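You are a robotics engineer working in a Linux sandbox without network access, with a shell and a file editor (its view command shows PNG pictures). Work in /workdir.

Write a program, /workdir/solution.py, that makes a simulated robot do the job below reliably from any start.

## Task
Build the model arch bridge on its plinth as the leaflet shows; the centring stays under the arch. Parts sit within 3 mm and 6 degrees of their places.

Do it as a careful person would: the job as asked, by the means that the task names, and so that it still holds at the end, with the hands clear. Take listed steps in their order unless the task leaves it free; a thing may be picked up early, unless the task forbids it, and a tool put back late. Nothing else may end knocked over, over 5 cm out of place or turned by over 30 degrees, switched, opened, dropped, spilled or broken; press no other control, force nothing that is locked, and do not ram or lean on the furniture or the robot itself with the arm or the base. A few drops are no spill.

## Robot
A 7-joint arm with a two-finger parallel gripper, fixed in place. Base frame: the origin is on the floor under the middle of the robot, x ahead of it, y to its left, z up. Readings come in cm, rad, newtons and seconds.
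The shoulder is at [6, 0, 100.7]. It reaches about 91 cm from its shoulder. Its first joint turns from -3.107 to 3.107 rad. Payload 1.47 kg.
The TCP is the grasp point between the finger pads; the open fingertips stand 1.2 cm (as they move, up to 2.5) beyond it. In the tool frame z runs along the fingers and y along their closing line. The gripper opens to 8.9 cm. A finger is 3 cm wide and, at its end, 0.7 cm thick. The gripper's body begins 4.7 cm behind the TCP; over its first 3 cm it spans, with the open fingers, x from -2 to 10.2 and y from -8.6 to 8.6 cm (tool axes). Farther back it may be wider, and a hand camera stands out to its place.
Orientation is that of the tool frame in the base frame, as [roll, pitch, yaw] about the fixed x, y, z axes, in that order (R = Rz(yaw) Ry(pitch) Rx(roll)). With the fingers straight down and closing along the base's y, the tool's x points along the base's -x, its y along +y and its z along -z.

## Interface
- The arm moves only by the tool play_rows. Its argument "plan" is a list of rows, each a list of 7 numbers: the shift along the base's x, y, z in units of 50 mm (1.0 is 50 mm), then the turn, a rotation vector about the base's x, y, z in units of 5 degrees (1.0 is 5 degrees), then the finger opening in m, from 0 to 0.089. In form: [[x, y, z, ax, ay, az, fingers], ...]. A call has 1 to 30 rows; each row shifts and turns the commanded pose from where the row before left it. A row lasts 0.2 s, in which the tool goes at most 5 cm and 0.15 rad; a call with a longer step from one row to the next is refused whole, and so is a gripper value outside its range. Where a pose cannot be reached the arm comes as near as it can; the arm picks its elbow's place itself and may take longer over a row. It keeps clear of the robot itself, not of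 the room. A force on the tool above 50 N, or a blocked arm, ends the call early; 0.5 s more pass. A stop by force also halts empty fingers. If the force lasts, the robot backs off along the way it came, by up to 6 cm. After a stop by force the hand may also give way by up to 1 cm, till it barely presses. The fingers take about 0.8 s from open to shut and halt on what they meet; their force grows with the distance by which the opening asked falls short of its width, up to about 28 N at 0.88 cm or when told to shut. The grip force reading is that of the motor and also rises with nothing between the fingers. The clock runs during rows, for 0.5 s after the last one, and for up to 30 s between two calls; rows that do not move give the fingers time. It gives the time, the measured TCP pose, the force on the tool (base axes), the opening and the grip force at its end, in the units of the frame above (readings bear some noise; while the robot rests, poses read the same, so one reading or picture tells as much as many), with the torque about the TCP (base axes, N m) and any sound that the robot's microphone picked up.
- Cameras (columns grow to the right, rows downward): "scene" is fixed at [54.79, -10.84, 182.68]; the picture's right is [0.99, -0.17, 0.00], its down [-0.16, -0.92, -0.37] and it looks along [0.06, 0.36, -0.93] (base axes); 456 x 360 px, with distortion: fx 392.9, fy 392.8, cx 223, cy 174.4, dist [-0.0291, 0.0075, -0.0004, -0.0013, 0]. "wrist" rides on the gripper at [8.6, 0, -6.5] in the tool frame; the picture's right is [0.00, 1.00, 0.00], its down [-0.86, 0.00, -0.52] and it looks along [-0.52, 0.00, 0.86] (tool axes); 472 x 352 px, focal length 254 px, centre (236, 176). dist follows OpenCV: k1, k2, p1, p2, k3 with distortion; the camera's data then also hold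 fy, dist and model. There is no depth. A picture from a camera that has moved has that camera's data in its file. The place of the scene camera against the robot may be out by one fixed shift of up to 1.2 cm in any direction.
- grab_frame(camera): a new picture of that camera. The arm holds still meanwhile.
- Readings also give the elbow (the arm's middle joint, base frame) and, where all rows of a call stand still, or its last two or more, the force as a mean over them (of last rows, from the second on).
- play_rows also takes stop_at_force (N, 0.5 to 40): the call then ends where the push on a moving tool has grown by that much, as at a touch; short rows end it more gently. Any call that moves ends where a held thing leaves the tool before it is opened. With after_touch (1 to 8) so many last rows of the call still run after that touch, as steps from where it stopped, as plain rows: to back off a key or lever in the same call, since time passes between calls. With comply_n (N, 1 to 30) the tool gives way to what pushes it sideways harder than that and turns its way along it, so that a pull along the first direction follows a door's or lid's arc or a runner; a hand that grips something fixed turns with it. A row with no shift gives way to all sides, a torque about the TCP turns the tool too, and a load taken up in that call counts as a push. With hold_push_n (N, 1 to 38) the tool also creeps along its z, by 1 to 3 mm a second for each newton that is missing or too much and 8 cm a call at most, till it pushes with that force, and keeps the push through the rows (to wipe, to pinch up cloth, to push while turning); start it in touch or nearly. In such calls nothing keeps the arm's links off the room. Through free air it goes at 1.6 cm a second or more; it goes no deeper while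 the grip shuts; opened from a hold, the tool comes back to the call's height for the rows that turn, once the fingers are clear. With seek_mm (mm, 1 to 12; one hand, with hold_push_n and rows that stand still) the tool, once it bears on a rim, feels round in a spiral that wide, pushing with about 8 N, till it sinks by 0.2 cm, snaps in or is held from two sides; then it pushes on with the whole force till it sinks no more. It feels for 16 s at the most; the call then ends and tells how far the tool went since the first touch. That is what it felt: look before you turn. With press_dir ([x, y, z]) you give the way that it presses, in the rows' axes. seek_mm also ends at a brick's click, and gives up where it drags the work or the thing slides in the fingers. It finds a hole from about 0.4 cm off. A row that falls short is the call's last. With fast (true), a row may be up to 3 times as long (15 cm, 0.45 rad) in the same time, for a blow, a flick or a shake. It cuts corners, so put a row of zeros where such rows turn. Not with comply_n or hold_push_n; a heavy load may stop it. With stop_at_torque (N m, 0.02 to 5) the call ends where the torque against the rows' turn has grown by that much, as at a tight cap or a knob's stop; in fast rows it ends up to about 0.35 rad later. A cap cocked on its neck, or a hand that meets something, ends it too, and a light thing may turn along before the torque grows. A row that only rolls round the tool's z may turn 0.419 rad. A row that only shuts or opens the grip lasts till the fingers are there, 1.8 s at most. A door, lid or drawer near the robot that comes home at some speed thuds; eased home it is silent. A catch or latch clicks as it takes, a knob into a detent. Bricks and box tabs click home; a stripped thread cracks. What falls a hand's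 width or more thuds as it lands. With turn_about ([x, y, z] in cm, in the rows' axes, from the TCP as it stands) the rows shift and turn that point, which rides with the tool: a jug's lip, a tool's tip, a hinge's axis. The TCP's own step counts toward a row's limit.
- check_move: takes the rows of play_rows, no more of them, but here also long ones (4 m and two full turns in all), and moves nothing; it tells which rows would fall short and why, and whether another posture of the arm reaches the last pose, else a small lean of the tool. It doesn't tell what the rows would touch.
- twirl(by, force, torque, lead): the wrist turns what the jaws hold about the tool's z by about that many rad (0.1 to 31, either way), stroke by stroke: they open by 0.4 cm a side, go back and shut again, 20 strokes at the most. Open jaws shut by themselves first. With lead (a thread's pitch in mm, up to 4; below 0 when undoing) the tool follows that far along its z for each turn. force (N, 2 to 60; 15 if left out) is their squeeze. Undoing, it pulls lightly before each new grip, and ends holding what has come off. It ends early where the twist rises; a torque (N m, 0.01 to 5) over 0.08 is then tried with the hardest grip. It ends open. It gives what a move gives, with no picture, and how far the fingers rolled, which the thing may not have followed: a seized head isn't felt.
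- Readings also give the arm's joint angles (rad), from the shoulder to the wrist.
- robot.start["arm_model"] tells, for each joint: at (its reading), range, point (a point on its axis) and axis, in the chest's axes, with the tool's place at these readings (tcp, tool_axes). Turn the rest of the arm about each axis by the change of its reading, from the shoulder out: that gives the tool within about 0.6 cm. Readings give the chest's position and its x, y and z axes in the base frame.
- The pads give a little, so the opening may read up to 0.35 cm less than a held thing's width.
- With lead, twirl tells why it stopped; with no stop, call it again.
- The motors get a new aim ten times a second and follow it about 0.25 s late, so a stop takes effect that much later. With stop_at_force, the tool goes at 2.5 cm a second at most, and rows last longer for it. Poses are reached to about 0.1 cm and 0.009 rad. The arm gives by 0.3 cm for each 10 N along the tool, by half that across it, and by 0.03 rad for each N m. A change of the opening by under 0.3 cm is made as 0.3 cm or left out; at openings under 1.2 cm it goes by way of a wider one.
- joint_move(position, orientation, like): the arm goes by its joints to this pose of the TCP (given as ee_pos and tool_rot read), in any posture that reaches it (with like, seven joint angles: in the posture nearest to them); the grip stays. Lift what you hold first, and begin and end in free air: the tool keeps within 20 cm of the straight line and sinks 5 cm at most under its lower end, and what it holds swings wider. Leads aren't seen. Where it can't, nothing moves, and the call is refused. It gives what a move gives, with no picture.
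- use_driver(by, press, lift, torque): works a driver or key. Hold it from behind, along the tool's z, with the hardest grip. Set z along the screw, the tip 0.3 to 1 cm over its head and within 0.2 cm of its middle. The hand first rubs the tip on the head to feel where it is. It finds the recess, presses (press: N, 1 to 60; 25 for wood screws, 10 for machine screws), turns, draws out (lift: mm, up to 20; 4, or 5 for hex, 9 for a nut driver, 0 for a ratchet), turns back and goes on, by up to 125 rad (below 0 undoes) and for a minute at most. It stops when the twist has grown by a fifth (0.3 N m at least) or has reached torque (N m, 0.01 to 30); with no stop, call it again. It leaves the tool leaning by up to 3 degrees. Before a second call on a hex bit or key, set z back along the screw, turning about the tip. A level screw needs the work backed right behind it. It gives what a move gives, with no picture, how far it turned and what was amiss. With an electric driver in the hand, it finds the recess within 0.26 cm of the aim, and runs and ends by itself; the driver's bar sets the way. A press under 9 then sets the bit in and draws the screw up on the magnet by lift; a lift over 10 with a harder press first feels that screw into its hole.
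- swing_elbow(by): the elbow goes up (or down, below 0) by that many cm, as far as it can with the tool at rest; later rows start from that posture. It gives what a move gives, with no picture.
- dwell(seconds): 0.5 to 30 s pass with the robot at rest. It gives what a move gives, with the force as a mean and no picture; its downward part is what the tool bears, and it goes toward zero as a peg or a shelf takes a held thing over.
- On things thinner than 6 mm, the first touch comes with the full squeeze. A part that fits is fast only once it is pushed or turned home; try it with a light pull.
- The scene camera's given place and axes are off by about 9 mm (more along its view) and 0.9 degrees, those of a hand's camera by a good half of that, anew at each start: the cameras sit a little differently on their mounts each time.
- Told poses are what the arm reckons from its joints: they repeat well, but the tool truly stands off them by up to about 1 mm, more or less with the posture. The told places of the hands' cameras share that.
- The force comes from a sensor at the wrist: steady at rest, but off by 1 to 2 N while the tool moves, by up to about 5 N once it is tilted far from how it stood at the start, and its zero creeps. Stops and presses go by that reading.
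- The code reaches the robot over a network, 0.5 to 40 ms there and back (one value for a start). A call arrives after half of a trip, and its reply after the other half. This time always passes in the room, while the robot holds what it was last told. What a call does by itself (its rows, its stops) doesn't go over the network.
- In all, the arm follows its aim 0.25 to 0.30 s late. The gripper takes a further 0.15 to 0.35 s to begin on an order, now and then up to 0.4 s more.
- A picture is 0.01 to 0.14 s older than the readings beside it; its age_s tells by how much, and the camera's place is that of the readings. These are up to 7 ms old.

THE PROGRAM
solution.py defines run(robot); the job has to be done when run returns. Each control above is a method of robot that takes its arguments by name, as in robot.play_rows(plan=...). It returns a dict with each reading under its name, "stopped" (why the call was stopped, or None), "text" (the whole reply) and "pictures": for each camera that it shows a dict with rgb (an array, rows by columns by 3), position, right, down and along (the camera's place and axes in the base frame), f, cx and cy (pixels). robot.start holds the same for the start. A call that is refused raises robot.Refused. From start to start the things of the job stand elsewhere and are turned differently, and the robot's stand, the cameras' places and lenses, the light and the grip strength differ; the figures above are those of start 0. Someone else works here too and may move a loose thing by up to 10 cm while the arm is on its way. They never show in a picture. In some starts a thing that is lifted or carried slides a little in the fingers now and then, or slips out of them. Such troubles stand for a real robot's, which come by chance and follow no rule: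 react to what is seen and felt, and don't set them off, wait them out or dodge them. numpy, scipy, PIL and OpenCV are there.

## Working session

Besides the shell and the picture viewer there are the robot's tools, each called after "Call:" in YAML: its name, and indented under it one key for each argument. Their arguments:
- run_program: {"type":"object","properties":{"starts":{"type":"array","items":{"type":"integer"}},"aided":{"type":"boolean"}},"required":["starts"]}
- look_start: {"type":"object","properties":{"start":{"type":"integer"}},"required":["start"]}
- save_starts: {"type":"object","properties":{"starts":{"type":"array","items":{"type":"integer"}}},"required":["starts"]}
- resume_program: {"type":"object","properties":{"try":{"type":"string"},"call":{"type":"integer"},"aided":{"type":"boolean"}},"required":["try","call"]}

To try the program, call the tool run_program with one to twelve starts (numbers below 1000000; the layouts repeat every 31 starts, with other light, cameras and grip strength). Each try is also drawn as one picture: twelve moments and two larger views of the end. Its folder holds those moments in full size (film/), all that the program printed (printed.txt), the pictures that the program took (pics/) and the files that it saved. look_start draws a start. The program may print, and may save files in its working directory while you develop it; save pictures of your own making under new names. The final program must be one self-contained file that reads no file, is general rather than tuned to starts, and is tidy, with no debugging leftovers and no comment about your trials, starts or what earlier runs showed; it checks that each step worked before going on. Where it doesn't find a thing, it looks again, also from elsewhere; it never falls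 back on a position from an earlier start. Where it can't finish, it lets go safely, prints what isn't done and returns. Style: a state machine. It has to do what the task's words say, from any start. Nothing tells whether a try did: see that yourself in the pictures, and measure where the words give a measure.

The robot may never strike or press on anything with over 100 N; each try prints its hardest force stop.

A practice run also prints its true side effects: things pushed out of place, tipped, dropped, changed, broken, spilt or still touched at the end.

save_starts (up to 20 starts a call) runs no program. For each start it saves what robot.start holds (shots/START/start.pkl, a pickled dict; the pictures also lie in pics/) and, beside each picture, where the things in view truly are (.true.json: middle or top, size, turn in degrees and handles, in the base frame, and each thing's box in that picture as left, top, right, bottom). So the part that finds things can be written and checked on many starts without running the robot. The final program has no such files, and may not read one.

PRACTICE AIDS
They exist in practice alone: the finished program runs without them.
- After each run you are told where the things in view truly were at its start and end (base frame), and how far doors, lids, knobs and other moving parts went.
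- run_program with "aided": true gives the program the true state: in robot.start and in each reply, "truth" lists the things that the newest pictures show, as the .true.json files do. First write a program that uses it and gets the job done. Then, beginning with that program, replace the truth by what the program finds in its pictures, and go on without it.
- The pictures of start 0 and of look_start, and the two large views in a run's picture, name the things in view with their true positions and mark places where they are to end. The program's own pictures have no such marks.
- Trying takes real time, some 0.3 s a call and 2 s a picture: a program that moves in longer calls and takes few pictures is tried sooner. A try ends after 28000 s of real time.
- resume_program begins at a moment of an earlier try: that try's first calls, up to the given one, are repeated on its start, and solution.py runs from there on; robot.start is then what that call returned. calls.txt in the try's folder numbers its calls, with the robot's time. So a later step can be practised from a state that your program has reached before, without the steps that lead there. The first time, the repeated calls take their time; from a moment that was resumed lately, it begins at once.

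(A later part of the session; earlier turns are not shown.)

Call:
run_program:
  starts: [33,34,35,36,37,38,39,40,41,42,43,44]
  aided: true

```text
start 33: the program ran to its end; ended at 62 s after 36 calls; force stops 0; side effects: none; picture: runs/009_start33/film.png
truly, at the start (base frame, cm): bridge pier middle [48.6, 52.8, 86.8], turned -170.0 degrees; bridge pier middle [87.2, 11.9, 86.8], turned -169.0 degrees; arch centring middle [41.2, 42.2, 84.7], turned -51.0 degrees; arch stone middle [31.8, 36.8, 82.9], turned -51.0 degrees; arch stone middle [38.0, 31.7, 82.9], turned -21.0 degrees; arch stone middle [66.8, 1.8, 82.9], turned -42.0 degrees; arch stone middle [87.4, -0.9, 82.2], turned 55.0 degrees; keystone middle [72.5, -1.7, 83.1], turned -161.0 degrees; roadway middle [52.0, 15.9, 82.4], turned -44.0 degrees; bridge plinth middle [61.2, 25.1, 82.3], turned -45.0 degrees; model board middle [59.0, 23.0, 80.7], turned -45.0 degrees; bridge leaflet middle [76.7, 40.6, 93.3], turned -45.0 degrees
truly, at the end (base frame, cm): bridge pier middle [48.6, 52.8, 86.8], turned -170.0 degrees; bridge pier middle [87.2, 11.9, 86.8], turned -169.0 degrees; arch centring middle [41.2, 42.2, 84.7], turned -51.0 degrees; arch stone middle [31.8, 36.8, 82.9], turned -51.0 degrees; arch stone middle [38.0, 31.7, 82.9], turned -21.0 degrees; arch stone middle [66.8, 1.8, 82.9], turned -42.0 degrees; arch stone middle [87.4, -0.9, 82.2], turned 55.0 degrees; keystone middle [72.5, -1.7, 83.1], turned -161.0 degrees; roadway middle [52.0, 15.9, 82.4], turned -44.0 degrees; bridge plinth middle [61.2, 25.1, 82.3], turned -45.0 degrees; model board middle [59.0, 23.0, 80.7], turned -45.0 degrees; bridge leaflet middle [76.7, 40.6, 93.3], turned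 -45.0 degrees; booklet middle [106.8, 6.4, 80.3], turned -52.0 degrees; booklet middle [106.8, 6.4, 80.1], turned -41.0 degrees
over [ -0.   -21.8   41.53] [-0.    0.52 -0.85] 13.1 9.2 [ 0.3   0.02 -0.01  1.47  0.    1.66  2.62]
0.36203695272301506 0.7791661860280289 [ 1.57  2.86  0.47  0.    0.   -0.01]
agree (np.float64(0.977775807335942), 144.0) [-0.06  0.15  0.06  0.    0.   -0.  ]
L [-29.18 -16.28  35.34] [ 0.    0.52 -0.85] 8.0 4.8 [-1.04 -0.71  1.4   1.5   0.71  1.74  2.79]
L [-44.38  -2.64  33.46] [ 0.51  0.09 -0.85] 10.7 6.5 [ 0.59  0.45  0.66  1.19 -0.27  1.58 -1.34]
L [-17.94  -3.99  32.93] [-0.41  0.15 -0.9 ] 8.8 5.6 [ 0.81  0.34  0.1   1.29 -0.11  1.54  2.04]
P [-16.67  -2.89  24.57] [ 0.65  0.12 -0.75] 10.2 6.2 [ 0.43  0.3   0.2   1.55 -0.24  1.24 -1.84]
P [ 3.53 -6.22 29.13] [-0.07  0.13 -0.99] 5.3 3.1 [ 0.11  0.11 -0.03  1.96  0.82  0.99 -1.68]
P [ -0.09 -18.76  23.14] [ 0.    0.72 -0.69] 10.5 6.7 [ 0.34  0.01 -0.01  1.99  0.15  0.91  2.61]
P [12.17 -2.1  27.24] [-0.51  0.09 -0.86] 6.1 3.3 [ 0.34  0.55  0.05  1.14 -0.03  1.46  1.34]
P [-2.29  0.88 29.94] [-0.02  0.   -1.  ] 4.6 2.5 [ 0.78  0.63 -0.07  1.09 -0.46  1.58  1.87]
R [26.19 -0.87 36.87] [-0.01 -0.01 -1.  ] 5.9 3.3 [ 0.25  0.48 -0.07  1.24 -0.32  1.01  0.74]
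R [ 28.93 -24.61  29.9 ] [ 0.    0.72 -0.69] 5.8 3.5 [-0.12  0.58 -0.07  1.    0.26  1.42  2.16]
R [ 8.16 -7.5  26.87] [ 0.68  0.24 -0.69] 10.7 6.9 [ 0.06  0.5   0.21  1.23 -0.28  1.23 -2.4 ]

start 34: the program ran to its end; ended at 63 s after 37 calls; force stops 0; side effects: none; picture: runs/009_start34/film.png
truly, at the start (base frame, cm): bridge pier middle [41.9, 50.1, 86.8], turned 137.0 degrees; bridge pier middle [85.9, 14.2, 86.1], turned -160.0 degrees; arch centring middle [34.3, 40.0, 84.7], turned -42.0 degrees; arch stone middle [24.7, 36.8, 82.9], turned -51.0 degrees; arch stone middle [32.7, 29.6, 82.9], turned -62.0 degrees; arch stone middle [67.7, 10.7, 82.9], turned -152.0 degrees; arch stone middle [70.6, -0.5, 82.9], turned 171.0 degrees; keystone middle [78.6, 3.6, 83.1], turned 130.0 degrees; roadway middle [44.9, 15.9, 82.4], turned -44.0 degrees; model board middle [52.0, 23.0, 80.7], turned -45.0 degrees; bridge plinth middle [54.1, 25.1, 82.3], turned -45.0 degrees
truly, at the end (base frame, cm): bridge pier middle [41.9, 50.1, 86.8], turned 137.0 degrees; bridge pier middle [85.9, 14.2, 86.1], turned -160.0 degrees; arch centring middle [34.3, 40.0, 84.7], turned -42.0 degrees; arch stone middle [24.7, 36.8, 82.9], turned -51.0 degrees; arch stone middle [32.7, 29.6, 82.9], turned -62.0 degrees; arch stone middle [67.7, 10.7, 82.9], turned -152.0 degrees; arch stone middle [70.6, -0.5, 82.9], turned 171.0 degrees; keystone middle [78.6, 3.6, 83.1], turned 130.0 degrees; roadway middle [44.9, 15.9, 82.4], turned -44.0 degrees; bridge plinth middle [54.1, 25.1, 82.3], turned -45.0 degrees; model board middle [52.0, 23.0, 80.7], turned -45.0 degrees; bridge leaflet middle [69.6, 40.6, 93.3], turned -45.0 degrees; booklet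 middle [99.7, 6.4, 80.3], turned -52.0 degrees; booklet middle [99.7, 6.4, 80.1], turned -41.0 degrees
over [ -0.02 -25.75  49.86] [-0.    0.52 -0.86] 14.3 8.9 [ 0.17 -0.1   0.2   1.31  0.02  1.93  2.75]
0.7060560512263407 0.7922487429120376 [-0.67 -1.95 -0.55  0.    0.    0.02]
agree (np.float64(0.956520505646742), 144.0) [ 0.    0.03  0.21  0.   -0.    0.  ]
L [-23.46 -15.25  35.38] [-0.18  0.48 -0.86] 7.4 4.6 [-0.54 -0.41  1.26  1.72  0.39  1.55  2.68]
L [-44.27  -2.63  33.46] [ 0.51  0.09 -0.86] 11.0 6.4 [ 0.52  0.29  0.78  1.44 -0.2   1.5  -1.25]
L [-17.85  -4.    32.86] [-0.42  0.15 -0.9 ] 9.0 5.8 [ 0.69  0.16  0.35  1.56 -0.13  1.48  2.17]
P [-16.6   -2.85  24.61] [ 0.65  0.11 -0.75] 10.8 6.4 [ 0.31  0.09  0.38  1.84 -0.22  1.18 -1.77]
P [ 3.58 -6.23 29.11] [-0.08  0.13 -0.99] 6.1 3.2 [ 0.01 -0.13  0.07  2.24  0.85  0.96 -1.72]
P [ -0.07 -18.78  23.07] [ 0.    0.72 -0.7 ] 10.8 6.7 [-0.09 -0.25  0.43  2.25  0.28  0.9   2.55]
P [12.3  -2.07 27.17] [-0.51  0.09 -0.85] 5.9 3.4 [ 0.2   0.26  0.25  1.58 -0.06  1.32  1.4 ]
P [-1.75  1.52 29.94] [-0.02  0.01 -1.  ] 5.0 2.8 [ 0.78  0.64 -0.02  1.05 -0.4   1.78  2.21]
R [35.15  2.25 36.41] [-0.26 -0.09 -0.96] 6.5 3.8 [ 0.09  0.68  0.05  0.79 -0.17  1.44  0.56]
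R [ 28.94 -24.63  29.96] [-0.    0.72 -0.69] 6.6 3.7 [-0.09  0.25 -0.11  1.48  0.26  1.27  2.09]
R [15.23 -4.96 31.7 ] [ 0.49  0.18 -0.86] 11.2 7.1 [ 0.03  0.71  0.2   0.76 -0.13  1.68 -2.55]

start 35: the program ran to its end; ended at 63 s after 36 calls; force stops 0; side effects: none; picture: runs/009_start35/film.png
truly, at the start (base frame, cm): bridge pier middle [42.1, 52.5, 86.8], turned 119.0 degrees; bridge pier middle [80.3, 14.1, 86.8], turned -98.0 degrees; arch centring middle [32.8, 48.5, 84.7], turned -28.0 degrees; arch stone middle [24.7, 43.8, 82.9], turned -51.0 degrees; arch stone middle [30.8, 37.8, 82.9], turned -48.0 degrees; arch stone middle [59.8, 8.8, 82.9], turned -42.0 degrees; arch stone middle [63.8, 2.0, 82.9], turned 101.0 degrees; keystone middle [65.5, 15.3, 83.1], turned 43.0 degrees; roadway middle [44.9, 23.0, 82.4], turned -44.0 degrees; model board middle [52.0, 30.1, 80.7], turned -45.0 degrees; bridge plinth middle [54.1, 32.2, 82.3], turned -45.0 degrees; bridge leaflet middle [69.6, 47.7, 93.3], turned -45.0 degrees
truly, at the end (base frame, cm): bridge pier middle [42.1, 52.5, 86.8], turned 119.0 degrees; bridge pier middle [80.3, 14.1, 86.8], turned -98.0 degrees; arch centring middle [32.8, 48.5, 84.7], turned -28.0 degrees; arch stone middle [24.7, 43.8, 82.9], turned -51.0 degrees; arch stone middle [30.8, 37.8, 82.9], turned -48.0 degrees; arch stone middle [59.8, 8.8, 82.9], turned -42.0 degrees; arch stone middle [63.8, 2.0, 82.9], turned 101.0 degrees; keystone middle [65.5, 15.3, 83.1], turned 43.0 degrees; roadway middle [44.9, 23.0, 82.4], turned -44.0 degrees; bridge plinth middle [54.1, 32.2, 82.3], turned -45.0 degrees; model board middle [52.0, 30.1, 80.7], turned -45.0 degrees; bridge leaflet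 middle [69.6, 47.7, 93.3], turned -45.0 degrees; booklet middle [99.7, 13.4, 80.3], turned -52.0 degrees; booklet middle [99.7, 13.4, 80.1], turned -41.0 degrees
over [  0.09 -25.73  49.81] [-0.    0.52 -0.86] 13.7 9.1 [ 0.99  0.07 -0.55  1.21  0.04  1.87  2.74]
0.5168462372494596 0.6423641329920439 [-2.3  -0.7   2.04  0.    0.   -0.05]
agree (np.float64(0.9550641066103674), 144.0) [-0.08 -0.1   0.4   0.    0.   -0.01]
L [-29.22 -19.56  42.2 ] [ 0.    0.52 -0.86] 14.2 9.4 [ 0.73  0.18  0.49  1.24 -0.09  1.74 -2.72]
L [-44.36  -2.73  33.45] [ 0.51  0.09 -0.86] 5.6 3.4 [ 1.13  0.59  0.1   0.88 -0.05  1.67 -1.31]
L [-17.92  -4.06  32.89] [-0.41  0.15 -0.9 ] 9.1 5.8 [ 1.15  0.45 -0.15  1.13 -0.01  1.62  2.16]
P [-16.69  -2.93  24.51] [ 0.65  0.11 -0.75] 9.3 6.2 [ 0.68  0.27  0.12  1.58 -0.21  1.26 -1.68]
P [ 3.54 -6.24 29.12] [-0.08  0.13 -0.99] 5.3 3.0 [ 0.33 -0.08 -0.05  2.19  0.85  0.83 -1.57]
P [ -0.14 -18.77  23.04] [ 0.    0.72 -0.69] 6.6 3.9 [ 2.13 -0.73 -1.3   2.06 -0.8   1.12 -2.81]
P [12.19 -2.12 27.15] [-0.51  0.09 -0.86] 11.4 6.6 [ 0.92  0.45 -0.55  1.35  0.23  1.41  1.35]
P [-2.22  0.76 29.89] [-0.02  0.01 -1.  ] 4.3 2.6 [ 1.01  0.66 -0.22  1.03 -0.34  1.66  1.96]
R [25.97  0.02 36.84] [-0.01 -0.   -1.  ] 5.2 2.6 [ 0.52  0.52 -0.16  1.13 -0.42  1.31  1.25]
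R [ 28.85 -24.68  29.87] [ 0.    0.72 -0.69] 5.3 3.0 [ 0.09  0.23 -0.15  1.51  0.24  1.23  2.24]
R [ 8.16 -7.53 26.84] [ 0.68  0.25 -0.69] 11.1 6.9 [ 0.18  0.31  0.2   1.5  -0.27  1.18 -2.25]

start 36: the program ran to its end; ended at 62 s after 37 calls; force stops 0; side effects: none; picture: runs/009_start36/film.png
truly, at the start (base frame, cm): bridge pier middle [40.4, 46.1, 86.8], turned -110.0 degrees; bridge pier middle [86.5, 9.4, 86.8], turned -71.0 degrees; arch centring middle [34.6, 38.4, 84.7], turned 142.0 degrees; arch stone middle [29.3, 33.7, 82.9], turned 139.0 degrees; arch stone middle [34.6, 25.1, 82.9], turned -95.0 degrees; arch stone middle [62.8, -4.2, 82.9], turned 62.0 degrees; arch stone middle [77.1, -13.0, 81.8], turned -55.0 degrees; keystone middle [69.6, 3.8, 83.1], turned -15.0 degrees; roadway middle [48.4, 12.4, 82.4], turned -44.0 degrees; model board middle [55.5, 19.4, 80.7], turned -45.0 degrees; bridge plinth middle [57.6, 21.6, 82.3], turned -45.0 degrees
truly, at the end (base frame, cm): bridge pier middle [40.4, 46.1, 86.8], turned -110.0 degrees; bridge pier middle [86.5, 9.4, 86.8], turned -71.0 degrees; arch centring middle [34.6, 38.4, 84.7], turned 142.0 degrees; arch stone middle [29.3, 33.7, 82.9], turned 139.0 degrees; arch stone middle [34.6, 25.1, 82.9], turned -95.0 degrees; arch stone middle [62.8, -4.2, 82.9], turned 62.0 degrees; arch stone middle [77.1, -13.0, 81.8], turned -55.0 degrees; keystone middle [69.6, 3.8, 83.1], turned -15.0 degrees; roadway middle [48.4, 12.4, 82.4], turned -44.0 degrees; bridge plinth middle [57.6, 21.6, 82.3], turned -45.0 degrees; model board middle [55.5, 19.4, 80.7], turned -45.0 degrees; bridge leaflet middle [73.2, 37.1, 93.3], turned -45.0 degrees; booklet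 middle [103.2, 2.8, 80.3], turned -52.0 degrees; booklet middle [103.2, 2.8, 80.1], turned -41.0 degrees
over [  0.02 -21.8   41.58] [-0.    0.52 -0.86] 14.3 9.0 [ 0.68 -0.05 -0.38  1.48 -0.02  1.71  2.6 ]
0.6411831246018208 0.7640131751442748 [ 0.07 -1.   -1.73  0.    0.   -0.06]
agree (np.float64(0.9549521351040426), 144.0) [-0.03  0.08  0.11 -0.    0.01  0.01]
L [-23.48 -15.67  35.16] [-0.18  0.5  -0.85] 7.6 5.0 [-0.33 -0.27  1.06  1.78  0.24  1.5   2.71]
L [-44.3   -2.99  33.44] [ 0.51  0.09 -0.86] 10.3 6.5 [ 0.41  0.2   0.75  1.52 -0.14  1.48 -1.37]
L [-17.93  -4.3   32.89] [-0.41  0.16 -0.9 ] 8.6 5.8 [ 0.55  0.13  0.39  1.6  -0.13  1.47  2.08]
P [-16.64  -3.06  24.53] [ 0.65  0.12 -0.75] 10.1 6.3 [ 0.33  0.1   0.26  1.83 -0.21  1.17 -1.86]
P [ 3.58 -6.56 29.02] [-0.08  0.14 -0.99] 5.0 3.2 [ 0.01 -0.03 -0.01  2.13  0.82  1.02 -1.76]
P [  0.02 -18.99  22.88] [ 0.    0.73 -0.69] 10.4 6.7 [-0.07 -0.17  0.33  2.18  0.24  0.91  2.48]
P [12.21 -2.4  27.21] [-0.51  0.1  -0.86] 5.8 3.3 [ 0.17  0.31  0.19  1.49 -0.06  1.34  1.33]
P [-1.8   1.16 29.89] [-0.01  0.02 -1.  ] 5.1 2.8 [ 0.72  0.63 -0.06  1.06 -0.4   1.74  2.15]
R [26.1  -0.31 36.88] [-0.02  0.01 -1.  ] 5.6 3.1 [ 0.27  0.46 -0.06  1.25 -0.45  1.17  1.12]
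R [ 28.91 -24.87  29.7 ] [ 0.    0.73 -0.69] 5.4 3.0 [-0.19  0.41 -0.06  1.26  0.25  1.34  2.07]
R [ 8.24 -7.77 26.74] [ 0.68  0.25 -0.69] 11.5 6.9 [-0.09  0.3   0.28  1.53 -0.25  1.12 -2.45]

start 37: the program ran to its end; ended at 61 s after 37 calls; force stops 0; side effects: none; picture: runs/009_start37/film.png
truly, at the start (base frame, cm): bridge pier middle [44.8, 40.5, 86.8], turned 76.0 degrees; bridge pier middle [91.8, 15.3, 82.2], turned 123.0 degrees; arch centring middle [35.9, 37.0, 84.7], turned 124.0 degrees; arch stone middle [26.2, 30.3, 82.9], turned 24.0 degrees; arch stone middle [32.5, 24.9, 82.9], turned -50.0 degrees; arch stone middle [63.4, 1.7, 82.9], turned 7.0 degrees; arch stone middle [74.9, -10.8, 82.4], turned -95.0 degrees; keystone middle [84.1, -4.4, 81.8], turned -59.0 degrees; roadway middle [48.4, 12.4, 82.4], turned -44.0 degrees; model board middle [55.5, 19.4, 80.7], turned -45.0 degrees; bridge plinth middle [57.6, 21.6, 82.3], turned -45.0 degrees
truly, at the end (base frame, cm): bridge pier middle [44.8, 40.5, 86.8], turned 76.0 degrees; bridge pier middle [91.8, 15.3, 82.2], turned 123.0 degrees; arch centring middle [35.9, 37.0, 84.7], turned 124.0 degrees; arch stone middle [26.2, 30.3, 82.9], turned 24.0 degrees; arch stone middle [32.5, 24.9, 82.9], turned -50.0 degrees; arch stone middle [63.4, 1.7, 82.9], turned 7.0 degrees; arch stone middle [74.9, -10.8, 82.4], turned -95.0 degrees; keystone middle [84.1, -4.4, 81.8], turned -59.0 degrees; roadway middle [48.4, 12.4, 82.4], turned -44.0 degrees; bridge plinth middle [57.6, 21.6, 82.3], turned -45.0 degrees; model board middle [55.5, 19.4, 80.7], turned -45.0 degrees; bridge leaflet middle [73.6, 37.6, 93.3], turned -45.0 degrees; booklet middle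 [103.2, 2.8, 80.3], turned -52.0 degrees; booklet middle [103.2, 2.8, 80.1], turned -41.0 degrees
over [ -0.02 -21.77  41.51] [ 0.    0.52 -0.86] 13.0 9.1 [ 0.47 -0.05 -0.18  1.57 -0.01  1.62  2.68]
0.6672833467218154 0.7630320587042643 [-2.05 -0.36  0.79  0.    0.   -0.  ]
agree (np.float64(0.9639865095640872), 195.0) [ 0.14  0.25 -0.28 -0.    0.01  0.04]
L [-23.69 -15.67  35.25] [-0.17  0.49 -0.85] 8.4 4.7 [-0.37 -0.29  1.1   1.78  0.26  1.5   2.71]
L [-44.44  -3.    33.34] [ 0.51  0.1  -0.85] 10.2 6.4 [ 0.35  0.22  0.83  1.53 -0.16  1.46 -1.34]
L [-17.97  -4.3   32.87] [-0.41  0.16 -0.9 ] 9.2 5.7 [ 0.51  0.13  0.43  1.62 -0.12  1.46  2.09]
P [-16.75  -3.17  24.51] [ 0.66  0.12 -0.75] 9.3 6.2 [ 0.3   0.09  0.29  1.85 -0.21  1.15 -1.85]
P [ 3.51 -6.54 29.1 ] [-0.07  0.14 -0.99] 5.2 3.0 [-0.02 -0.03  0.01  2.15  0.83  1.01 -1.77]
P [ -0.13 -18.96  22.9 ] [ 0.01  0.73 -0.69] 10.0 6.7 [-0.11 -0.18  0.37  2.2   0.25  0.89  2.48]
P [12.19 -2.4  27.17] [-0.51  0.1  -0.86] 5.4 3.1 [ 0.15  0.31  0.22  1.52 -0.07  1.32  1.33]
P [-1.95  1.14 29.92] [-0.01  0.02 -1.  ] 5.1 2.9 [ 0.71  0.63 -0.03  1.09 -0.41  1.73  2.17]
R [26.01 -0.39 36.83] [-0.02  0.01 -1.  ] 5.1 3.0 [ 0.29  0.44 -0.09  1.29 -0.43  1.15  1.12]
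R [ 28.84 -24.9   29.67] [ 0.    0.73 -0.69] 5.0 2.9 [-0.18  0.39 -0.07  1.31  0.26  1.32  2.06]
R [ 8.11 -7.74 26.68] [ 0.68  0.25 -0.69] 10.8 6.9 [-0.07  0.28  0.26  1.57 -0.25  1.09 -2.44]

start 38: the program ran to its end; ended at 56 s after 37 calls; force stops 0; side effects: none; picture: runs/009_start38/film.png
truly, at the start (base frame, cm): bridge pier middle [40.4, 46.0, 86.8], turned -1.0 degrees; bridge pier middle [84.3, 6.2, 86.8], turned -83.0 degrees; arch centring middle [37.8, 36.4, 84.7], turned -42.0 degrees; arch stone middle [29.7, 33.4, 82.9], turned 154.0 degrees; arch stone middle [34.0, 23.3, 82.9], turned 91.0 degrees; arch stone middle [69.4, 2.3, 82.9], turned -47.0 degrees; arch stone middle [66.8, -10.0, 82.9], turned -117.0 degrees; keystone middle [78.7, -2.9, 83.1], turned 149.0 degrees; roadway middle [48.4, 12.4, 82.4], turned -44.0 degrees; model board middle [55.5, 19.4, 80.7], turned -45.0 degrees; bridge plinth middle [57.6, 21.6, 82.3], turned -45.0 degrees
truly, at the end (base frame, cm): bridge pier middle [40.4, 46.0, 86.8], turned -1.0 degrees; bridge pier middle [84.3, 6.2, 86.8], turned -83.0 degrees; arch centring middle [37.8, 36.4, 84.7], turned -42.0 degrees; arch stone middle [29.7, 33.4, 82.9], turned 154.0 degrees; arch stone middle [34.0, 23.3, 82.9], turned 91.0 degrees; arch stone middle [69.4, 2.3, 82.9], turned -47.0 degrees; arch stone middle [66.8, -10.0, 82.9], turned -117.0 degrees; keystone middle [78.7, -2.9, 83.1], turned 149.0 degrees; roadway middle [48.4, 12.4, 82.4], turned -44.0 degrees; bridge plinth middle [57.6, 21.6, 82.3], turned -45.0 degrees; model board middle [55.5, 19.4, 80.7], turned -45.0 degrees; bridge leaflet middle [73.2, 37.1, 93.3], turned -45.0 degrees; booklet middle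 [103.2, 2.8, 80.3], turned -52.0 degrees; booklet middle [103.2, 2.8, 80.1], turned -41.0 degrees
over [ -0.02 -21.74  41.55] [ 0.    0.52 -0.86] 6.7 3.8 [-0.35 -0.14  0.62  1.64  0.08  1.61  2.63]
0.7178611672227964 0.7702847622303874 [ 1.04 -1.96  1.16  0.    0.    0.  ]
agree (np.float64(0.9776969506133344), 195.0) [ 0.2   0.11 -0.21 -0.01  0.01  0.  ]
L [-23.34 -15.78  35.1 ] [-0.18  0.5  -0.85] 7.0 4.4 [-0.48 -0.33  1.17  1.78  0.3   1.5   2.66]
L [-44.16  -3.08  33.55] [ 0.5   0.1  -0.86] 10.2 6.4 [ 0.39  0.22  0.77  1.52 -0.15  1.46 -1.36]
L [-17.79  -4.44  32.76] [-0.42  0.16 -0.89] 9.6 5.8 [ 0.55  0.14  0.38  1.6  -0.13  1.45  2.09]
P [-16.59  -3.2   24.61] [ 0.65  0.12 -0.75] 10.0 6.3 [ 0.3   0.12  0.29  1.82 -0.22  1.15 -1.85]
P [ 3.64 -6.64 29.01] [-0.08  0.15 -0.99] 5.5 3.1 [-0.03 -0.02  0.03  2.13  0.83  1.   -1.77]
P [  0.03 -19.1   22.88] [-0.01  0.73 -0.69] 10.7 6.8 [-0.08 -0.15  0.34  2.18  0.24  0.89  2.49]
P [12.32 -2.45 27.17] [-0.51  0.1  -0.85] 5.5 3.3 [ 0.17  0.33  0.19  1.49 -0.06  1.33  1.33]
P [-1.71  1.16 29.94] [-0.02  0.02 -1.  ] 5.2 2.8 [ 0.73  0.66 -0.07  1.04 -0.39  1.74  2.14]
R [26.24 -0.44 36.95] [-0.02  0.01 -1.  ] 5.2 3.1 [ 0.27  0.47 -0.07  1.24 -0.44  1.17  1.13]
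R [ 29.03 -25.02  29.59] [-0.    0.73 -0.68] 5.6 3.0 [-0.17  0.41 -0.09  1.27  0.27  1.33  2.06]
R [ 8.3  -7.82 26.81] [ 0.67  0.26 -0.69] 11.4 6.9 [-0.04  0.3   0.23  1.53 -0.24  1.1  -2.45]

start 39: the program ran to its end; ended at 58 s after 37 calls; force stops 0; side effects: none; picture: runs/009_start39/film.png
truly, at the start (base frame, cm): bridge pier middle [41.2, 55.4, 86.8], turned -35.0 degrees; bridge pier middle [85.8, 9.6, 86.8], turned 31.0 degrees; arch centring middle [37.8, 43.5, 84.7], turned -42.0 degrees; arch stone middle [28.3, 40.3, 82.9], turned -51.0 degrees; arch stone middle [35.9, 31.7, 82.9], turned 56.0 degrees; arch stone middle [77.2, 5.9, 82.9], turned 111.0 degrees; arch stone middle [71.8, -4.9, 82.9], turned -55.0 degrees; keystone middle [70.9, 13.0, 83.1], turned -68.0 degrees; roadway middle [48.4, 19.4, 82.4], turned -44.0 degrees
truly, at the end (base frame, cm): bridge pier middle [41.2, 55.4, 86.8], turned -35.0 degrees; bridge pier middle [85.8, 9.6, 86.8], turned 31.0 degrees; arch centring middle [37.8, 43.5, 84.7], turned -42.0 degrees; arch stone middle [28.3, 40.3, 82.9], turned -51.0 degrees; arch stone middle [35.9, 31.7, 82.9], turned 56.0 degrees; arch stone middle [77.2, 5.9, 82.9], turned 111.0 degrees; arch stone middle [71.8, -4.9, 82.9], turned -55.0 degrees; keystone middle [70.9, 13.0, 83.1], turned -68.0 degrees; roadway middle [48.4, 19.4, 82.4], turned -44.0 degrees; bridge plinth middle [57.6, 28.6, 82.3], turned -45.0 degrees; model board middle [55.5, 26.5, 80.7], turned -45.0 degrees; bridge leaflet middle [73.2, 44.2, 93.3], turned -45.0 degrees; booklet middle [103.2, 9.9, 80.3], turned -52.0 degrees; booklet middle [103.2, 9.9, 80.1], turned -41.0 degrees
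over [  0.08 -21.82  41.47] [-0.    0.52 -0.86] 7.5 4.7 [-1.15 -0.27  1.37  1.52  0.27  1.67  2.59]
0.6903479861484375 0.7819362826769991 [ 1.02 -0.84  1.4   0.    0.   -0.  ]
agree (np.float64(0.9650987402444619), 195.0) [ 0.02 -0.11  0.53  0.01 -0.   -0.01]
L [-29.23 -16.01  35.51] [ 0.01  0.51 -0.86] 6.9 4.2 [-1.02 -0.79  1.35  1.42  0.8   1.83  2.87]
L [-42.73  -7.29  33.52] [ 0.46  0.24 -0.86] 12.6 7.7 [ 0.62  0.41  0.7   1.22 -0.26  1.6  -1.59]
L [-18.16  -3.73  33.01] [-0.4   0.14 -0.9 ] 9.1 6.0 [ 0.9   0.36  0.1   1.24 -0.11  1.59  2.14]
P [-16.84  -2.69  24.46] [ 0.66  0.11 -0.75] 9.7 6.2 [ 0.59  0.24  0.11  1.6  -0.21  1.26 -1.76]
P [ 3.31 -5.92 29.23] [-0.07  0.12 -0.99] 6.1 3.8 [ 0.24 -0.03 -0.08  2.12  0.83  0.91 -1.62]
P [ -0.28 -18.53  23.23] [ 0.01  0.72 -0.7 ] 10.3 6.7 [ 0.01 -0.1   0.4   2.09  0.17  0.9   2.69]
P [11.92 -1.82 27.31] [-0.5   0.08 -0.86] 5.6 3.2 [ 0.29  0.42  0.2   1.31 -0.08  1.41  1.46]
P [-2.4   1.08 29.87] [-0.01  0.   -1.  ] 5.3 3.3 [ 0.83  0.58 -0.03  1.13 -0.47  1.62  1.97]
R [25.85  0.4  36.9 ] [-0.01 -0.01 -1.  ] 5.0 2.8 [ 0.38  0.56 -0.07  1.05 -0.45  1.31  1.19]
R [ 28.68 -24.37  30.14] [ 0.01  0.71 -0.7 ] 5.3 3.0 [-0.04  0.35 -0.1   1.33  0.25  1.31  2.19]
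R [ 8.01 -7.27 26.75] [ 0.68  0.24 -0.69] 11.0 6.9 [ 0.1   0.35  0.21  1.42 -0.26  1.19 -2.33]

start 40: the program ran to its end; ended at 55 s after 36 calls; force stops 0; side effects: none; picture: runs/009_start40/film.png
truly, at the start (base frame, cm): bridge pier middle [43.9, 52.3, 86.8], turned -116.0 degrees; bridge pier middle [74.7, 19.7, 86.8], turned 169.0 degrees; arch centring middle [31.1, 48.1, 84.7], turned 144.0 degrees; arch stone middle [23.8, 40.2, 82.9], turned 59.0 degrees; arch stone middle [29.5, 36.3, 82.9], turned -25.0 degrees; arch stone middle [59.8, 8.8, 82.9], turned -42.0 degrees; arch stone middle [70.8, -5.0, 81.8], turned -101.0 degrees; keystone middle [73.5, 8.9, 83.1], turned -74.0 degrees; roadway middle [44.9, 23.0, 82.4], turned -44.0 degrees; model board middle [52.0, 30.1, 80.7], turned -45.0 degrees; bridge plinth middle [54.1, 32.2, 82.3], turned -45.0 degrees
truly, at the end (base frame, cm): bridge pier middle [43.9, 52.3, 86.8], turned -116.0 degrees; bridge pier middle [74.7, 19.7, 86.8], turned 169.0 degrees; arch centring middle [31.1, 48.1, 84.7], turned 144.0 degrees; arch stone middle [23.8, 40.2, 82.9], turned 59.0 degrees; arch stone middle [29.5, 36.3, 82.9], turned -25.0 degrees; arch stone middle [59.8, 8.8, 82.9], turned -42.0 degrees; arch stone middle [70.8, -5.0, 81.8], turned -101.0 degrees; keystone middle [73.5, 8.9, 83.1], turned -74.0 degrees; roadway middle [44.9, 23.0, 82.4], turned -44.0 degrees; bridge plinth middle [54.1, 32.2, 82.3], turned -45.0 degrees; model board middle [52.0, 30.1, 80.7], turned -45.0 degrees; bridge leaflet middle [69.6, 47.7, 93.3], turned -45.0 degrees; booklet middle [99.7, 13.4, 80.3], turned -52.0 degrees; booklet middle [99.7, 13.4, 80.1], turned -41.0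 degrees
over [ -0.02 -21.75  41.52] [ 0.    0.52 -0.86] 7.1 4.3 [ 2.36 -0.74 -1.17  1.54 -0.7   1.86 -2.84]
0.7259013678705319 0.6098234417300378 [ 0.26  0.63  1.46  0.    0.   -0.  ]
agree (np.float64(0.9622493853549592), 195.0) [-0.26 -0.37  1.04  0.   -0.    0.01]
L [-29.04 -16.24  35.38] [-0.    0.51 -0.86] 7.8 4.8 [ 1.08  0.16  0.04  1.44 -0.01  1.54 -2.8 ]
L [-44.26  -2.54  33.48] [ 0.51  0.09 -0.86] 6.0 3.6 [ 1.22  0.53 -0.04  0.96  0.02  1.66 -1.35]
L [-17.84  -3.93  32.9 ] [-0.41  0.15 -0.9 ] 8.1 5.8 [ 1.22  0.41 -0.23  1.19  0.02  1.6   2.13]
P [-16.62  -2.75  24.62] [ 0.65  0.11 -0.75] 10.5 6.2 [ 0.72  0.24  0.05  1.6  -0.19  1.27 -1.7 ]
P [ 3.56 -6.17 29.13] [-0.07  0.13 -0.99] 5.2 3.1 [ 0.39 -0.1  -0.13  2.21  0.83  0.84 -1.57]
P [ -0.04 -18.71  23.15] [ 0.    0.72 -0.7 ] 10.3 6.7 [-0.48 -0.22  0.94  2.12  0.32  0.92  2.65]
P [12.29 -2.13 27.21] [-0.51  0.09 -0.85] 5.6 3.1 [ 0.24  0.38  0.35  1.39 -0.13  1.39  1.55]
P [-2.19  0.84 29.91] [-0.02  0.01 -1.  ] 5.0 2.7 [ 0.88  0.61  0.01  1.09 -0.47  1.68  2.03]
R [26.03  0.19 36.89] [-0.02 -0.01 -1.  ] 5.9 3.6 [ 0.45  0.5  -0.05  1.15 -0.47  1.32  1.27]
R [ 29.01 -24.5   30.  ] [-0.    0.72 -0.69] 6.5 3.8 [ 0.04  0.23 -0.11  1.49  0.24  1.25  2.23]
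R [ 8.18 -7.37 26.87] [ 0.68  0.24 -0.69] 10.5 6.9 [ 0.17  0.29  0.21  1.51 -0.27  1.18 -2.26]

start 41: the program ran to its end; ended at 61 s after 37 calls; force stops 0; side effects: none; picture: runs/009_start41/film.png
truly, at the start (base frame, cm): bridge pier middle [43.1, 53.2, 86.8], turned -114.0 degrees; bridge pier middle [86.8, 4.4, 86.8], turned 43.0 degrees; arch centring middle [37.8, 36.4, 84.7], turned -42.0 degrees; arch stone middle [29.6, 34.9, 82.9], turned 174.0 degrees; arch stone middle [34.3, 27.2, 82.9], turned -48.0 degrees; arch stone middle [60.3, -3.5, 82.9], turned 72.0 degrees; arch stone middle [66.7, -8.3, 82.9], turned -73.0 degrees; keystone middle [76.0, -3.5, 83.1], turned 131.0 degrees; roadway middle [48.4, 12.4, 82.4], turned -44.0 degrees; model board middle [55.5, 19.4, 80.7], turned -45.0 degrees; bridge plinth middle [57.6, 21.6, 82.3], turned -45.0 degrees
truly, at the end (base frame, cm): bridge pier middle [43.1, 53.2, 86.8], turned -114.0 degrees; bridge pier middle [86.8, 4.4, 86.8], turned 43.0 degrees; arch centring middle [37.8, 36.4, 84.7], turned -42.0 degrees; arch stone middle [29.6, 34.9, 82.9], turned 174.0 degrees; arch stone middle [34.3, 27.2, 82.9], turned -48.0 degrees; arch stone middle [60.3, -3.5, 82.9], turned 72.0 degrees; arch stone middle [66.7, -8.3, 82.9], turned -73.0 degrees; keystone middle [76.0, -3.5, 83.1], turned 131.0 degrees; roadway middle [48.4, 12.4, 82.4], turned -44.0 degrees; bridge plinth middle [57.6, 21.6, 82.3], turned -45.0 degrees; model board middle [55.5, 19.4, 80.7], turned -45.0 degrees; bridge leaflet middle [73.2, 37.1, 93.3], turned -45.0 degrees; booklet middle [103.2, 2.8, 80.3], turned -52.0 degrees; booklet middle [103.2, 2.8, 80.1], turned -41.0 degrees
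over [  0.02 -21.8   41.48] [-0.    0.52 -0.86] 14.3 9.1 [ 0.56 -0.09 -0.22  1.55 -0.02  1.69  2.66]
0.7080699439429256 0.8089565234072634 [ 1.14 -1.57 -1.77  0.    0.   -0.01]
agree (np.float64(0.9496821481737274), 144.0) [ 0.04 -0.06  0.29 -0.    0.01 -0.  ]
L [-23.65 -15.6   35.19] [-0.17  0.5  -0.85] 7.3 4.4 [-0.26 -0.26  1.01  1.79  0.22  1.48  2.71]
L [-44.42  -2.99  33.4 ] [ 0.51  0.1  -0.85] 10.6 6.5 [ 0.36  0.19  0.8   1.54 -0.14  1.46 -1.38]
L [-17.97  -4.3   32.91] [-0.41  0.16 -0.9 ] 9.4 5.8 [ 0.5   0.12  0.43  1.62 -0.13  1.46  2.07]
P [-16.68  -3.12  24.46] [ 0.65  0.12 -0.75] 9.7 6.3 [ 0.28  0.1   0.31  1.84 -0.21  1.15 -1.88]
P [ 3.46 -6.53 29.07] [-0.07  0.14 -0.99] 5.0 3.0 [-0.05 -0.01  0.04  2.12  0.82  1.03 -1.77]
P [ -0.14 -18.98  22.94] [ 0.01  0.73 -0.69] 10.5 6.7 [-0.1  -0.16  0.35  2.19  0.24  0.9   2.47]
P [12.11 -2.37 27.26] [-0.5   0.1  -0.86] 5.4 3.1 [ 0.14  0.32  0.23  1.5  -0.07  1.33  1.32]
P [-1.96  1.25 29.96] [-0.01  0.02 -1.  ] 4.9 3.0 [ 0.69  0.63 -0.01  1.07 -0.43  1.73  2.15]
R [25.91 -0.29 36.9 ] [-0.01  0.01 -1.  ] 5.4 3.1 [ 0.23  0.46 -0.01  1.26 -0.47  1.16  1.13]
R [ 28.78 -24.86  29.72] [ 0.    0.73 -0.69] 4.9 2.9 [-0.19  0.43 -0.06  1.25  0.26  1.34  2.06]
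R [ 8.11 -7.68 26.72] [ 0.68  0.25 -0.69] 11.3 6.9 [-0.1   0.31  0.3   1.53 -0.26  1.11 -2.45]

start 42: the program ran to its end; ended at 62 s after 37 calls; force stops 0; side effects: none; picture: runs/009_start42/film.png
truly, at the start (base frame, cm): bridge pier middle [46.3, 41.8, 86.8], turned -8.0 degrees; bridge pier middle [78.9, 7.9, 86.8], turned 124.0 degrees; arch centring middle [37.8, 36.4, 84.7], turned -42.0 degrees; arch stone middle [28.3, 33.2, 82.9], turned -51.0 degrees; arch stone middle [31.7, 27.5, 82.9], turned -137.0 degrees; arch stone middle [78.4, -2.8, 82.9], turned 149.0 degrees; arch stone middle [72.9, -7.6, 82.9], turned -71.0 degrees; keystone middle [67.1, -3.0, 83.1], turned -112.0 degrees; roadway middle [48.4, 12.4, 82.4], turned -44.0 degrees; bridge plinth middle [57.6, 21.6, 82.3], turned -45.0 degrees; model board middle [55.5, 19.4, 80.7], turned -45.0 degrees
truly, at the end (base frame, cm): bridge pier middle [46.3, 41.8, 86.8], turned -8.0 degrees; bridge pier middle [78.9, 7.9, 86.8], turned 124.0 degrees; arch centring middle [37.8, 36.4, 84.7], turned -42.0 degrees; arch stone middle [28.3, 33.2, 82.9], turned -51.0 degrees; arch stone middle [31.7, 27.5, 82.9], turned -137.0 degrees; arch stone middle [78.4, -2.8, 82.9], turned 149.0 degrees; arch stone middle [72.9, -7.6, 82.9], turned -71.0 degrees; keystone middle [67.1, -3.0, 83.1], turned -112.0 degrees; roadway middle [48.4, 12.4, 82.4], turned -44.0 degrees; bridge plinth middle [57.6, 21.6, 82.3], turned -45.0 degrees; model board middle [55.5, 19.4, 80.7], turned -45.0 degrees; bridge leaflet middle [73.2, 37.1, 93.3], turned -45.0 degrees; booklet middle [103.2, 2.8, 80.3], turned -52.0 degrees; booklet middle [103.2, 2.8, 80.1], turned -41.0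 degrees
over [  0.05 -21.82  41.54] [-0.    0.51 -0.86] 13.2 8.6 [ 0.18 -0.07  0.05  1.61  0.01  1.61  2.57]
0.661690775878511 0.7280744885292105 [-0.73  1.55  1.43  0.    0.   -0.  ]
agree (np.float64(0.975087092362801), 195.0) [ 0.08  0.1   0.03 -0.    0.   -0.01]
L [-23.52 -15.5   35.25] [-0.17  0.49 -0.85] 8.4 4.7 [-0.43 -0.29  1.13  1.77  0.27  1.5   2.68]
L [-44.33  -2.8   33.44] [ 0.51  0.09 -0.86] 10.3 6.4 [ 0.39  0.22  0.77  1.51 -0.15  1.47 -1.37]
L [-17.93  -4.16  32.84] [-0.41  0.15 -0.9 ] 9.1 5.7 [ 0.65  0.13  0.27  1.6  -0.11  1.46  2.07]
P [-16.65  -2.99  24.51] [ 0.65  0.12 -0.75] 10.1 6.3 [ 0.27  0.12  0.31  1.82 -0.22  1.16 -1.86]
P [ 3.55 -6.36 29.06] [-0.07  0.14 -0.99] 5.1 3.2 [-0.06 -0.01  0.05  2.12  0.82  1.01 -1.76]
P [ -0.12 -18.93  22.96] [ 0.    0.72 -0.69] 10.9 6.6 [-0.09 -0.16  0.35  2.18  0.24  0.89  2.48]
P [12.23 -2.22 27.22] [-0.51  0.09 -0.86] 5.5 3.3 [ 0.18  0.33  0.17  1.48 -0.06  1.34  1.32]
P [-1.73  1.37 29.94] [-0.02  0.01 -1.  ] 6.4 3.7 [ 0.72  0.66 -0.08  1.03 -0.39  1.74  2.13]
R [26.08 -0.13 36.9 ] [-0.02  0.   -1.  ] 6.4 3.9 [ 0.27  0.48 -0.07  1.22 -0.43  1.18  1.11]
R [ 28.89 -24.77  29.84] [ 0.    0.72 -0.69] 5.6 3.0 [-0.18  0.42 -0.08  1.25  0.26  1.33  2.07]
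R [ 8.15 -7.65 26.77] [ 0.68  0.25 -0.69] 11.1 6.9 [-0.09  0.31  0.27  1.52 -0.25  1.11 -2.44]

start 43: the program ran to its end; ended at 60 s after 37 calls; force stops 0; side effects: none; picture: runs/009_start43/film.png
truly, at the start (base frame, cm): bridge pier middle [45.6, 48.2, 86.8], turned 32.0 degrees; bridge pier middle [85.1, 4.5, 86.8], turned 172.0 degrees; arch centring middle [37.8, 36.4, 84.7], turned -42.0 degrees; arch stone middle [31.2, 32.7, 82.9], turned 118.0 degrees; arch stone middle [34.3, 27.2, 82.9], turned -48.0 degrees; arch stone middle [61.2, -0.1, 82.9], turned 113.0 degrees; arch stone middle [76.2, -7.0, 82.9], turned -175.0 degrees; keystone middle [69.9, 1.9, 83.1], turned 148.0 degrees; roadway middle [48.4, 12.4, 82.4], turned -44.0 degrees; loan card middle [41.0, 62.2, 80.1], turned -135.0 degrees
truly, at the end (base frame, cm): bridge pier middle [45.6, 48.2, 86.8], turned 32.0 degrees; bridge pier middle [85.1, 4.5, 86.8], turned 172.0 degrees; arch centring middle [37.8, 36.4, 84.7], turned -42.0 degrees; arch stone middle [31.2, 32.7, 82.9], turned 118.0 degrees; arch stone middle [61.2, -0.1, 82.9], turned 113.0 degrees; arch stone middle [76.2, -7.0, 82.9], turned -175.0 degrees; keystone middle [69.9, 1.9, 83.1], turned 148.0 degrees; roadway middle [48.4, 12.4, 82.4], turned -44.0 degrees; bridge plinth middle [57.6, 21.6, 82.3], turned -45.0 degrees; model board middle [55.5, 19.4, 80.7], turned -45.0 degrees; bridge leaflet middle [73.2, 37.1, 93.3], turned -45.0 degrees; booklet middle [103.2, 2.8, 80.3], turned -52.0 degrees; booklet middle [103.2, 2.8, 80.1], turned -41.0 degrees
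over [  0.04 -21.82  41.47] [ 0.    0.52 -0.85] 12.9 8.5 [ 0.2  -0.13  0.07  1.58  0.01  1.69  2.63]
0.7927300428507186 0.8265571066722932 [ 1.14  0.78 -0.57  0.    0.    0.  ]
agree (np.float64(0.9820473396300153), 195.0) [ 0.11 -0.05  0.32  0.01  0.   -0.  ]
L [-23.61 -15.36  35.33] [-0.17  0.48 -0.86] 6.5 4.3 [-0.47 -0.32  1.16  1.72  0.29  1.55  2.67]
L [-44.45  -2.71  33.44] [ 0.51  0.09 -0.85] 10.8 6.5 [ 0.41  0.23  0.78  1.46 -0.16  1.52 -1.35]
L [-18.04  -4.09  32.94] [-0.41  0.15 -0.9 ] 9.5 5.8 [ 0.56  0.14  0.38  1.55 -0.13  1.51  2.09]
P [-16.7   -2.87  24.54] [ 0.65  0.11 -0.75] 10.3 6.3 [ 0.2   0.1   0.41  1.79 -0.22  1.2  -1.85]
P [ 3.51 -6.26 29.11] [-0.07  0.13 -0.99] 4.9 3.1 [-0.12 -0.05  0.12  2.12  0.82  1.04 -1.73]
P [ -0.16 -18.85  23.05] [ 0.01  0.72 -0.69] 9.9 6.7 [-0.14 -0.19  0.39  2.16  0.26  0.94  2.49]
P [12.15 -2.14 27.26] [-0.51  0.09 -0.86] 5.6 3.3 [ 0.17  0.31  0.2   1.47 -0.06  1.37  1.34]
P [-1.93  1.51 29.89] [-0.01  0.01 -1.  ] 5.6 2.9 [ 0.73  0.65 -0.06  1.   -0.4   1.78  2.13]
R [25.91  0.02 36.85] [-0.01 -0.   -1.  ] 5.2 3.1 [ 0.27  0.46 -0.06  1.22 -0.44  1.2   1.12]
R [ 28.77 -24.64  29.96] [ 0.01  0.72 -0.7 ] 5.8 3.0 [-0.17  0.39 -0.08  1.25  0.26  1.37  2.08]
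R [ 8.11 -7.48 26.77] [ 0.68  0.24 -0.69] 11.3 7.0 [-0.05  0.29  0.24  1.51 -0.24  1.15 -2.44]

start 44: the program ran to its end; ended at 63 s after 36 calls; force stops 0; side effects: none; picture: runs/009_start44/film.png
truly, at the start (base frame, cm): bridge pier middle [41.9, 59.9, 86.8], turned 104.0 degrees; bridge pier middle [86.3, 11.7, 86.8], turned 82.0 degrees; arch centring middle [35.9, 48.5, 84.7], turned 15.0 degrees; arch stone middle [28.3, 40.3, 82.9], turned -51.0 degrees; arch stone middle [33.4, 31.8, 82.9], turned -143.0 degrees; arch stone middle [78.3, 4.9, 82.9], turned 139.0 degrees; arch stone middle [74.2, -6.6, 81.8], turned 123.0 degrees; keystone middle [62.8, 3.1, 83.1], turned -119.0 degrees; roadway middle [48.4, 19.4, 82.4], turned -44.0 degrees; model board middle [55.5, 26.5, 80.7], turned -45.0 degrees; bridge plinth middle [57.6, 28.6, 82.3], turned -45.0 degrees
truly, at the end (base frame, cm): bridge pier middle [41.9, 59.9, 86.8], turned 104.0 degrees; bridge pier middle [86.3, 11.7, 86.8], turned 82.0 degrees; arch centring middle [35.9, 48.5, 84.7], turned 15.0 degrees; arch stone middle [28.3, 40.3, 82.9], turned -51.0 degrees; arch stone middle [33.4, 31.8, 82.9], turned -143.0 degrees; arch stone middle [78.3, 4.9, 82.9], turned 139.0 degrees; arch stone middle [74.2, -6.6, 81.8], turned 123.0 degrees; keystone middle [62.8, 3.1, 83.1], turned -119.0 degrees; roadway middle [48.4, 19.4, 82.4], turned -44.0 degrees; bridge plinth middle [57.6, 28.6, 82.3], turned -45.0 degrees; model board middle [55.5, 26.5, 80.7], turned -45.0 degrees; bridge leaflet middle [73.2, 44.2, 93.3], turned -45.0 degrees; booklet middle [103.2, 9.9, 80.3], turned -52.0 degrees; booklet middle [103.2, 9.9, 80.1], turned -41.0 degrees
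over [  0.04 -25.74  49.88] [-0.01  0.51 -0.86] 14.3 8.6 [ 1.13  0.07 -0.79  1.23  0.05  1.87  2.71]
0.7025883328721616 0.7245201625889639 [-1.52  0.16  1.4   0.    0.    0.  ]
agree (np.float64(0.9658593323317667), 144.0) [-0.63 -0.26  1.47  0.    0.    0.  ]
L [-34.8  -15.37  35.24] [ 0.18  0.49 -0.86] 14.7 9.3 [ 1.1   0.16  0.    1.44  0.    1.54 -2.49]
L [-44.42  -2.65  33.42] [ 0.51  0.09 -0.85] 5.4 3.2 [ 1.17  0.45 -0.06  1.08  0.03  1.61 -1.42]
L [-18.06  -4.07  32.96] [-0.41  0.15 -0.9 ] 8.4 5.8 [ 1.18  0.37 -0.25  1.25  0.01  1.57  2.07]
P [-16.67  -2.89  24.57] [ 0.65  0.11 -0.75] 10.0 6.2 [ 0.68  0.25  0.02  1.6  -0.18  1.25 -1.78]
P [ 3.46 -6.24 29.1 ] [-0.07  0.13 -0.99] 5.1 3.1 [ 0.33 -0.02 -0.15  2.12  0.83  0.9  -1.62]
P [ -0.15 -18.84  23.05] [ 0.01  0.72 -0.69] 11.7 6.7 [ 0.12 -0.09  0.31  2.09  0.14  0.89  2.71]
P [12.12 -2.14 27.21] [-0.51  0.09 -0.86] 5.0 3.3 [ 0.34  0.43  0.15  1.31 -0.06  1.41  1.44]
P [-2.36  0.7  29.91] [-0.01  0.01 -1.  ] 4.6 2.5 [ 0.83  0.59 -0.02  1.13 -0.48  1.62  1.97]
R [25.96  0.02 36.86] [-0.02  0.   -1.  ] 6.3 3.6 [ 0.39  0.57 -0.06  1.05 -0.45  1.31  1.2 ]
R [ 28.86 -24.7   29.84] [-0.    0.72 -0.69] 6.5 3.8 [-0.01  0.35 -0.12  1.34  0.26  1.3   2.18]
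R [ 8.09 -7.56 26.69] [ 0.68  0.25 -0.69] 11.7 7.0 [ 0.11  0.35  0.22  1.43 -0.28  1.18 -2.32]
```

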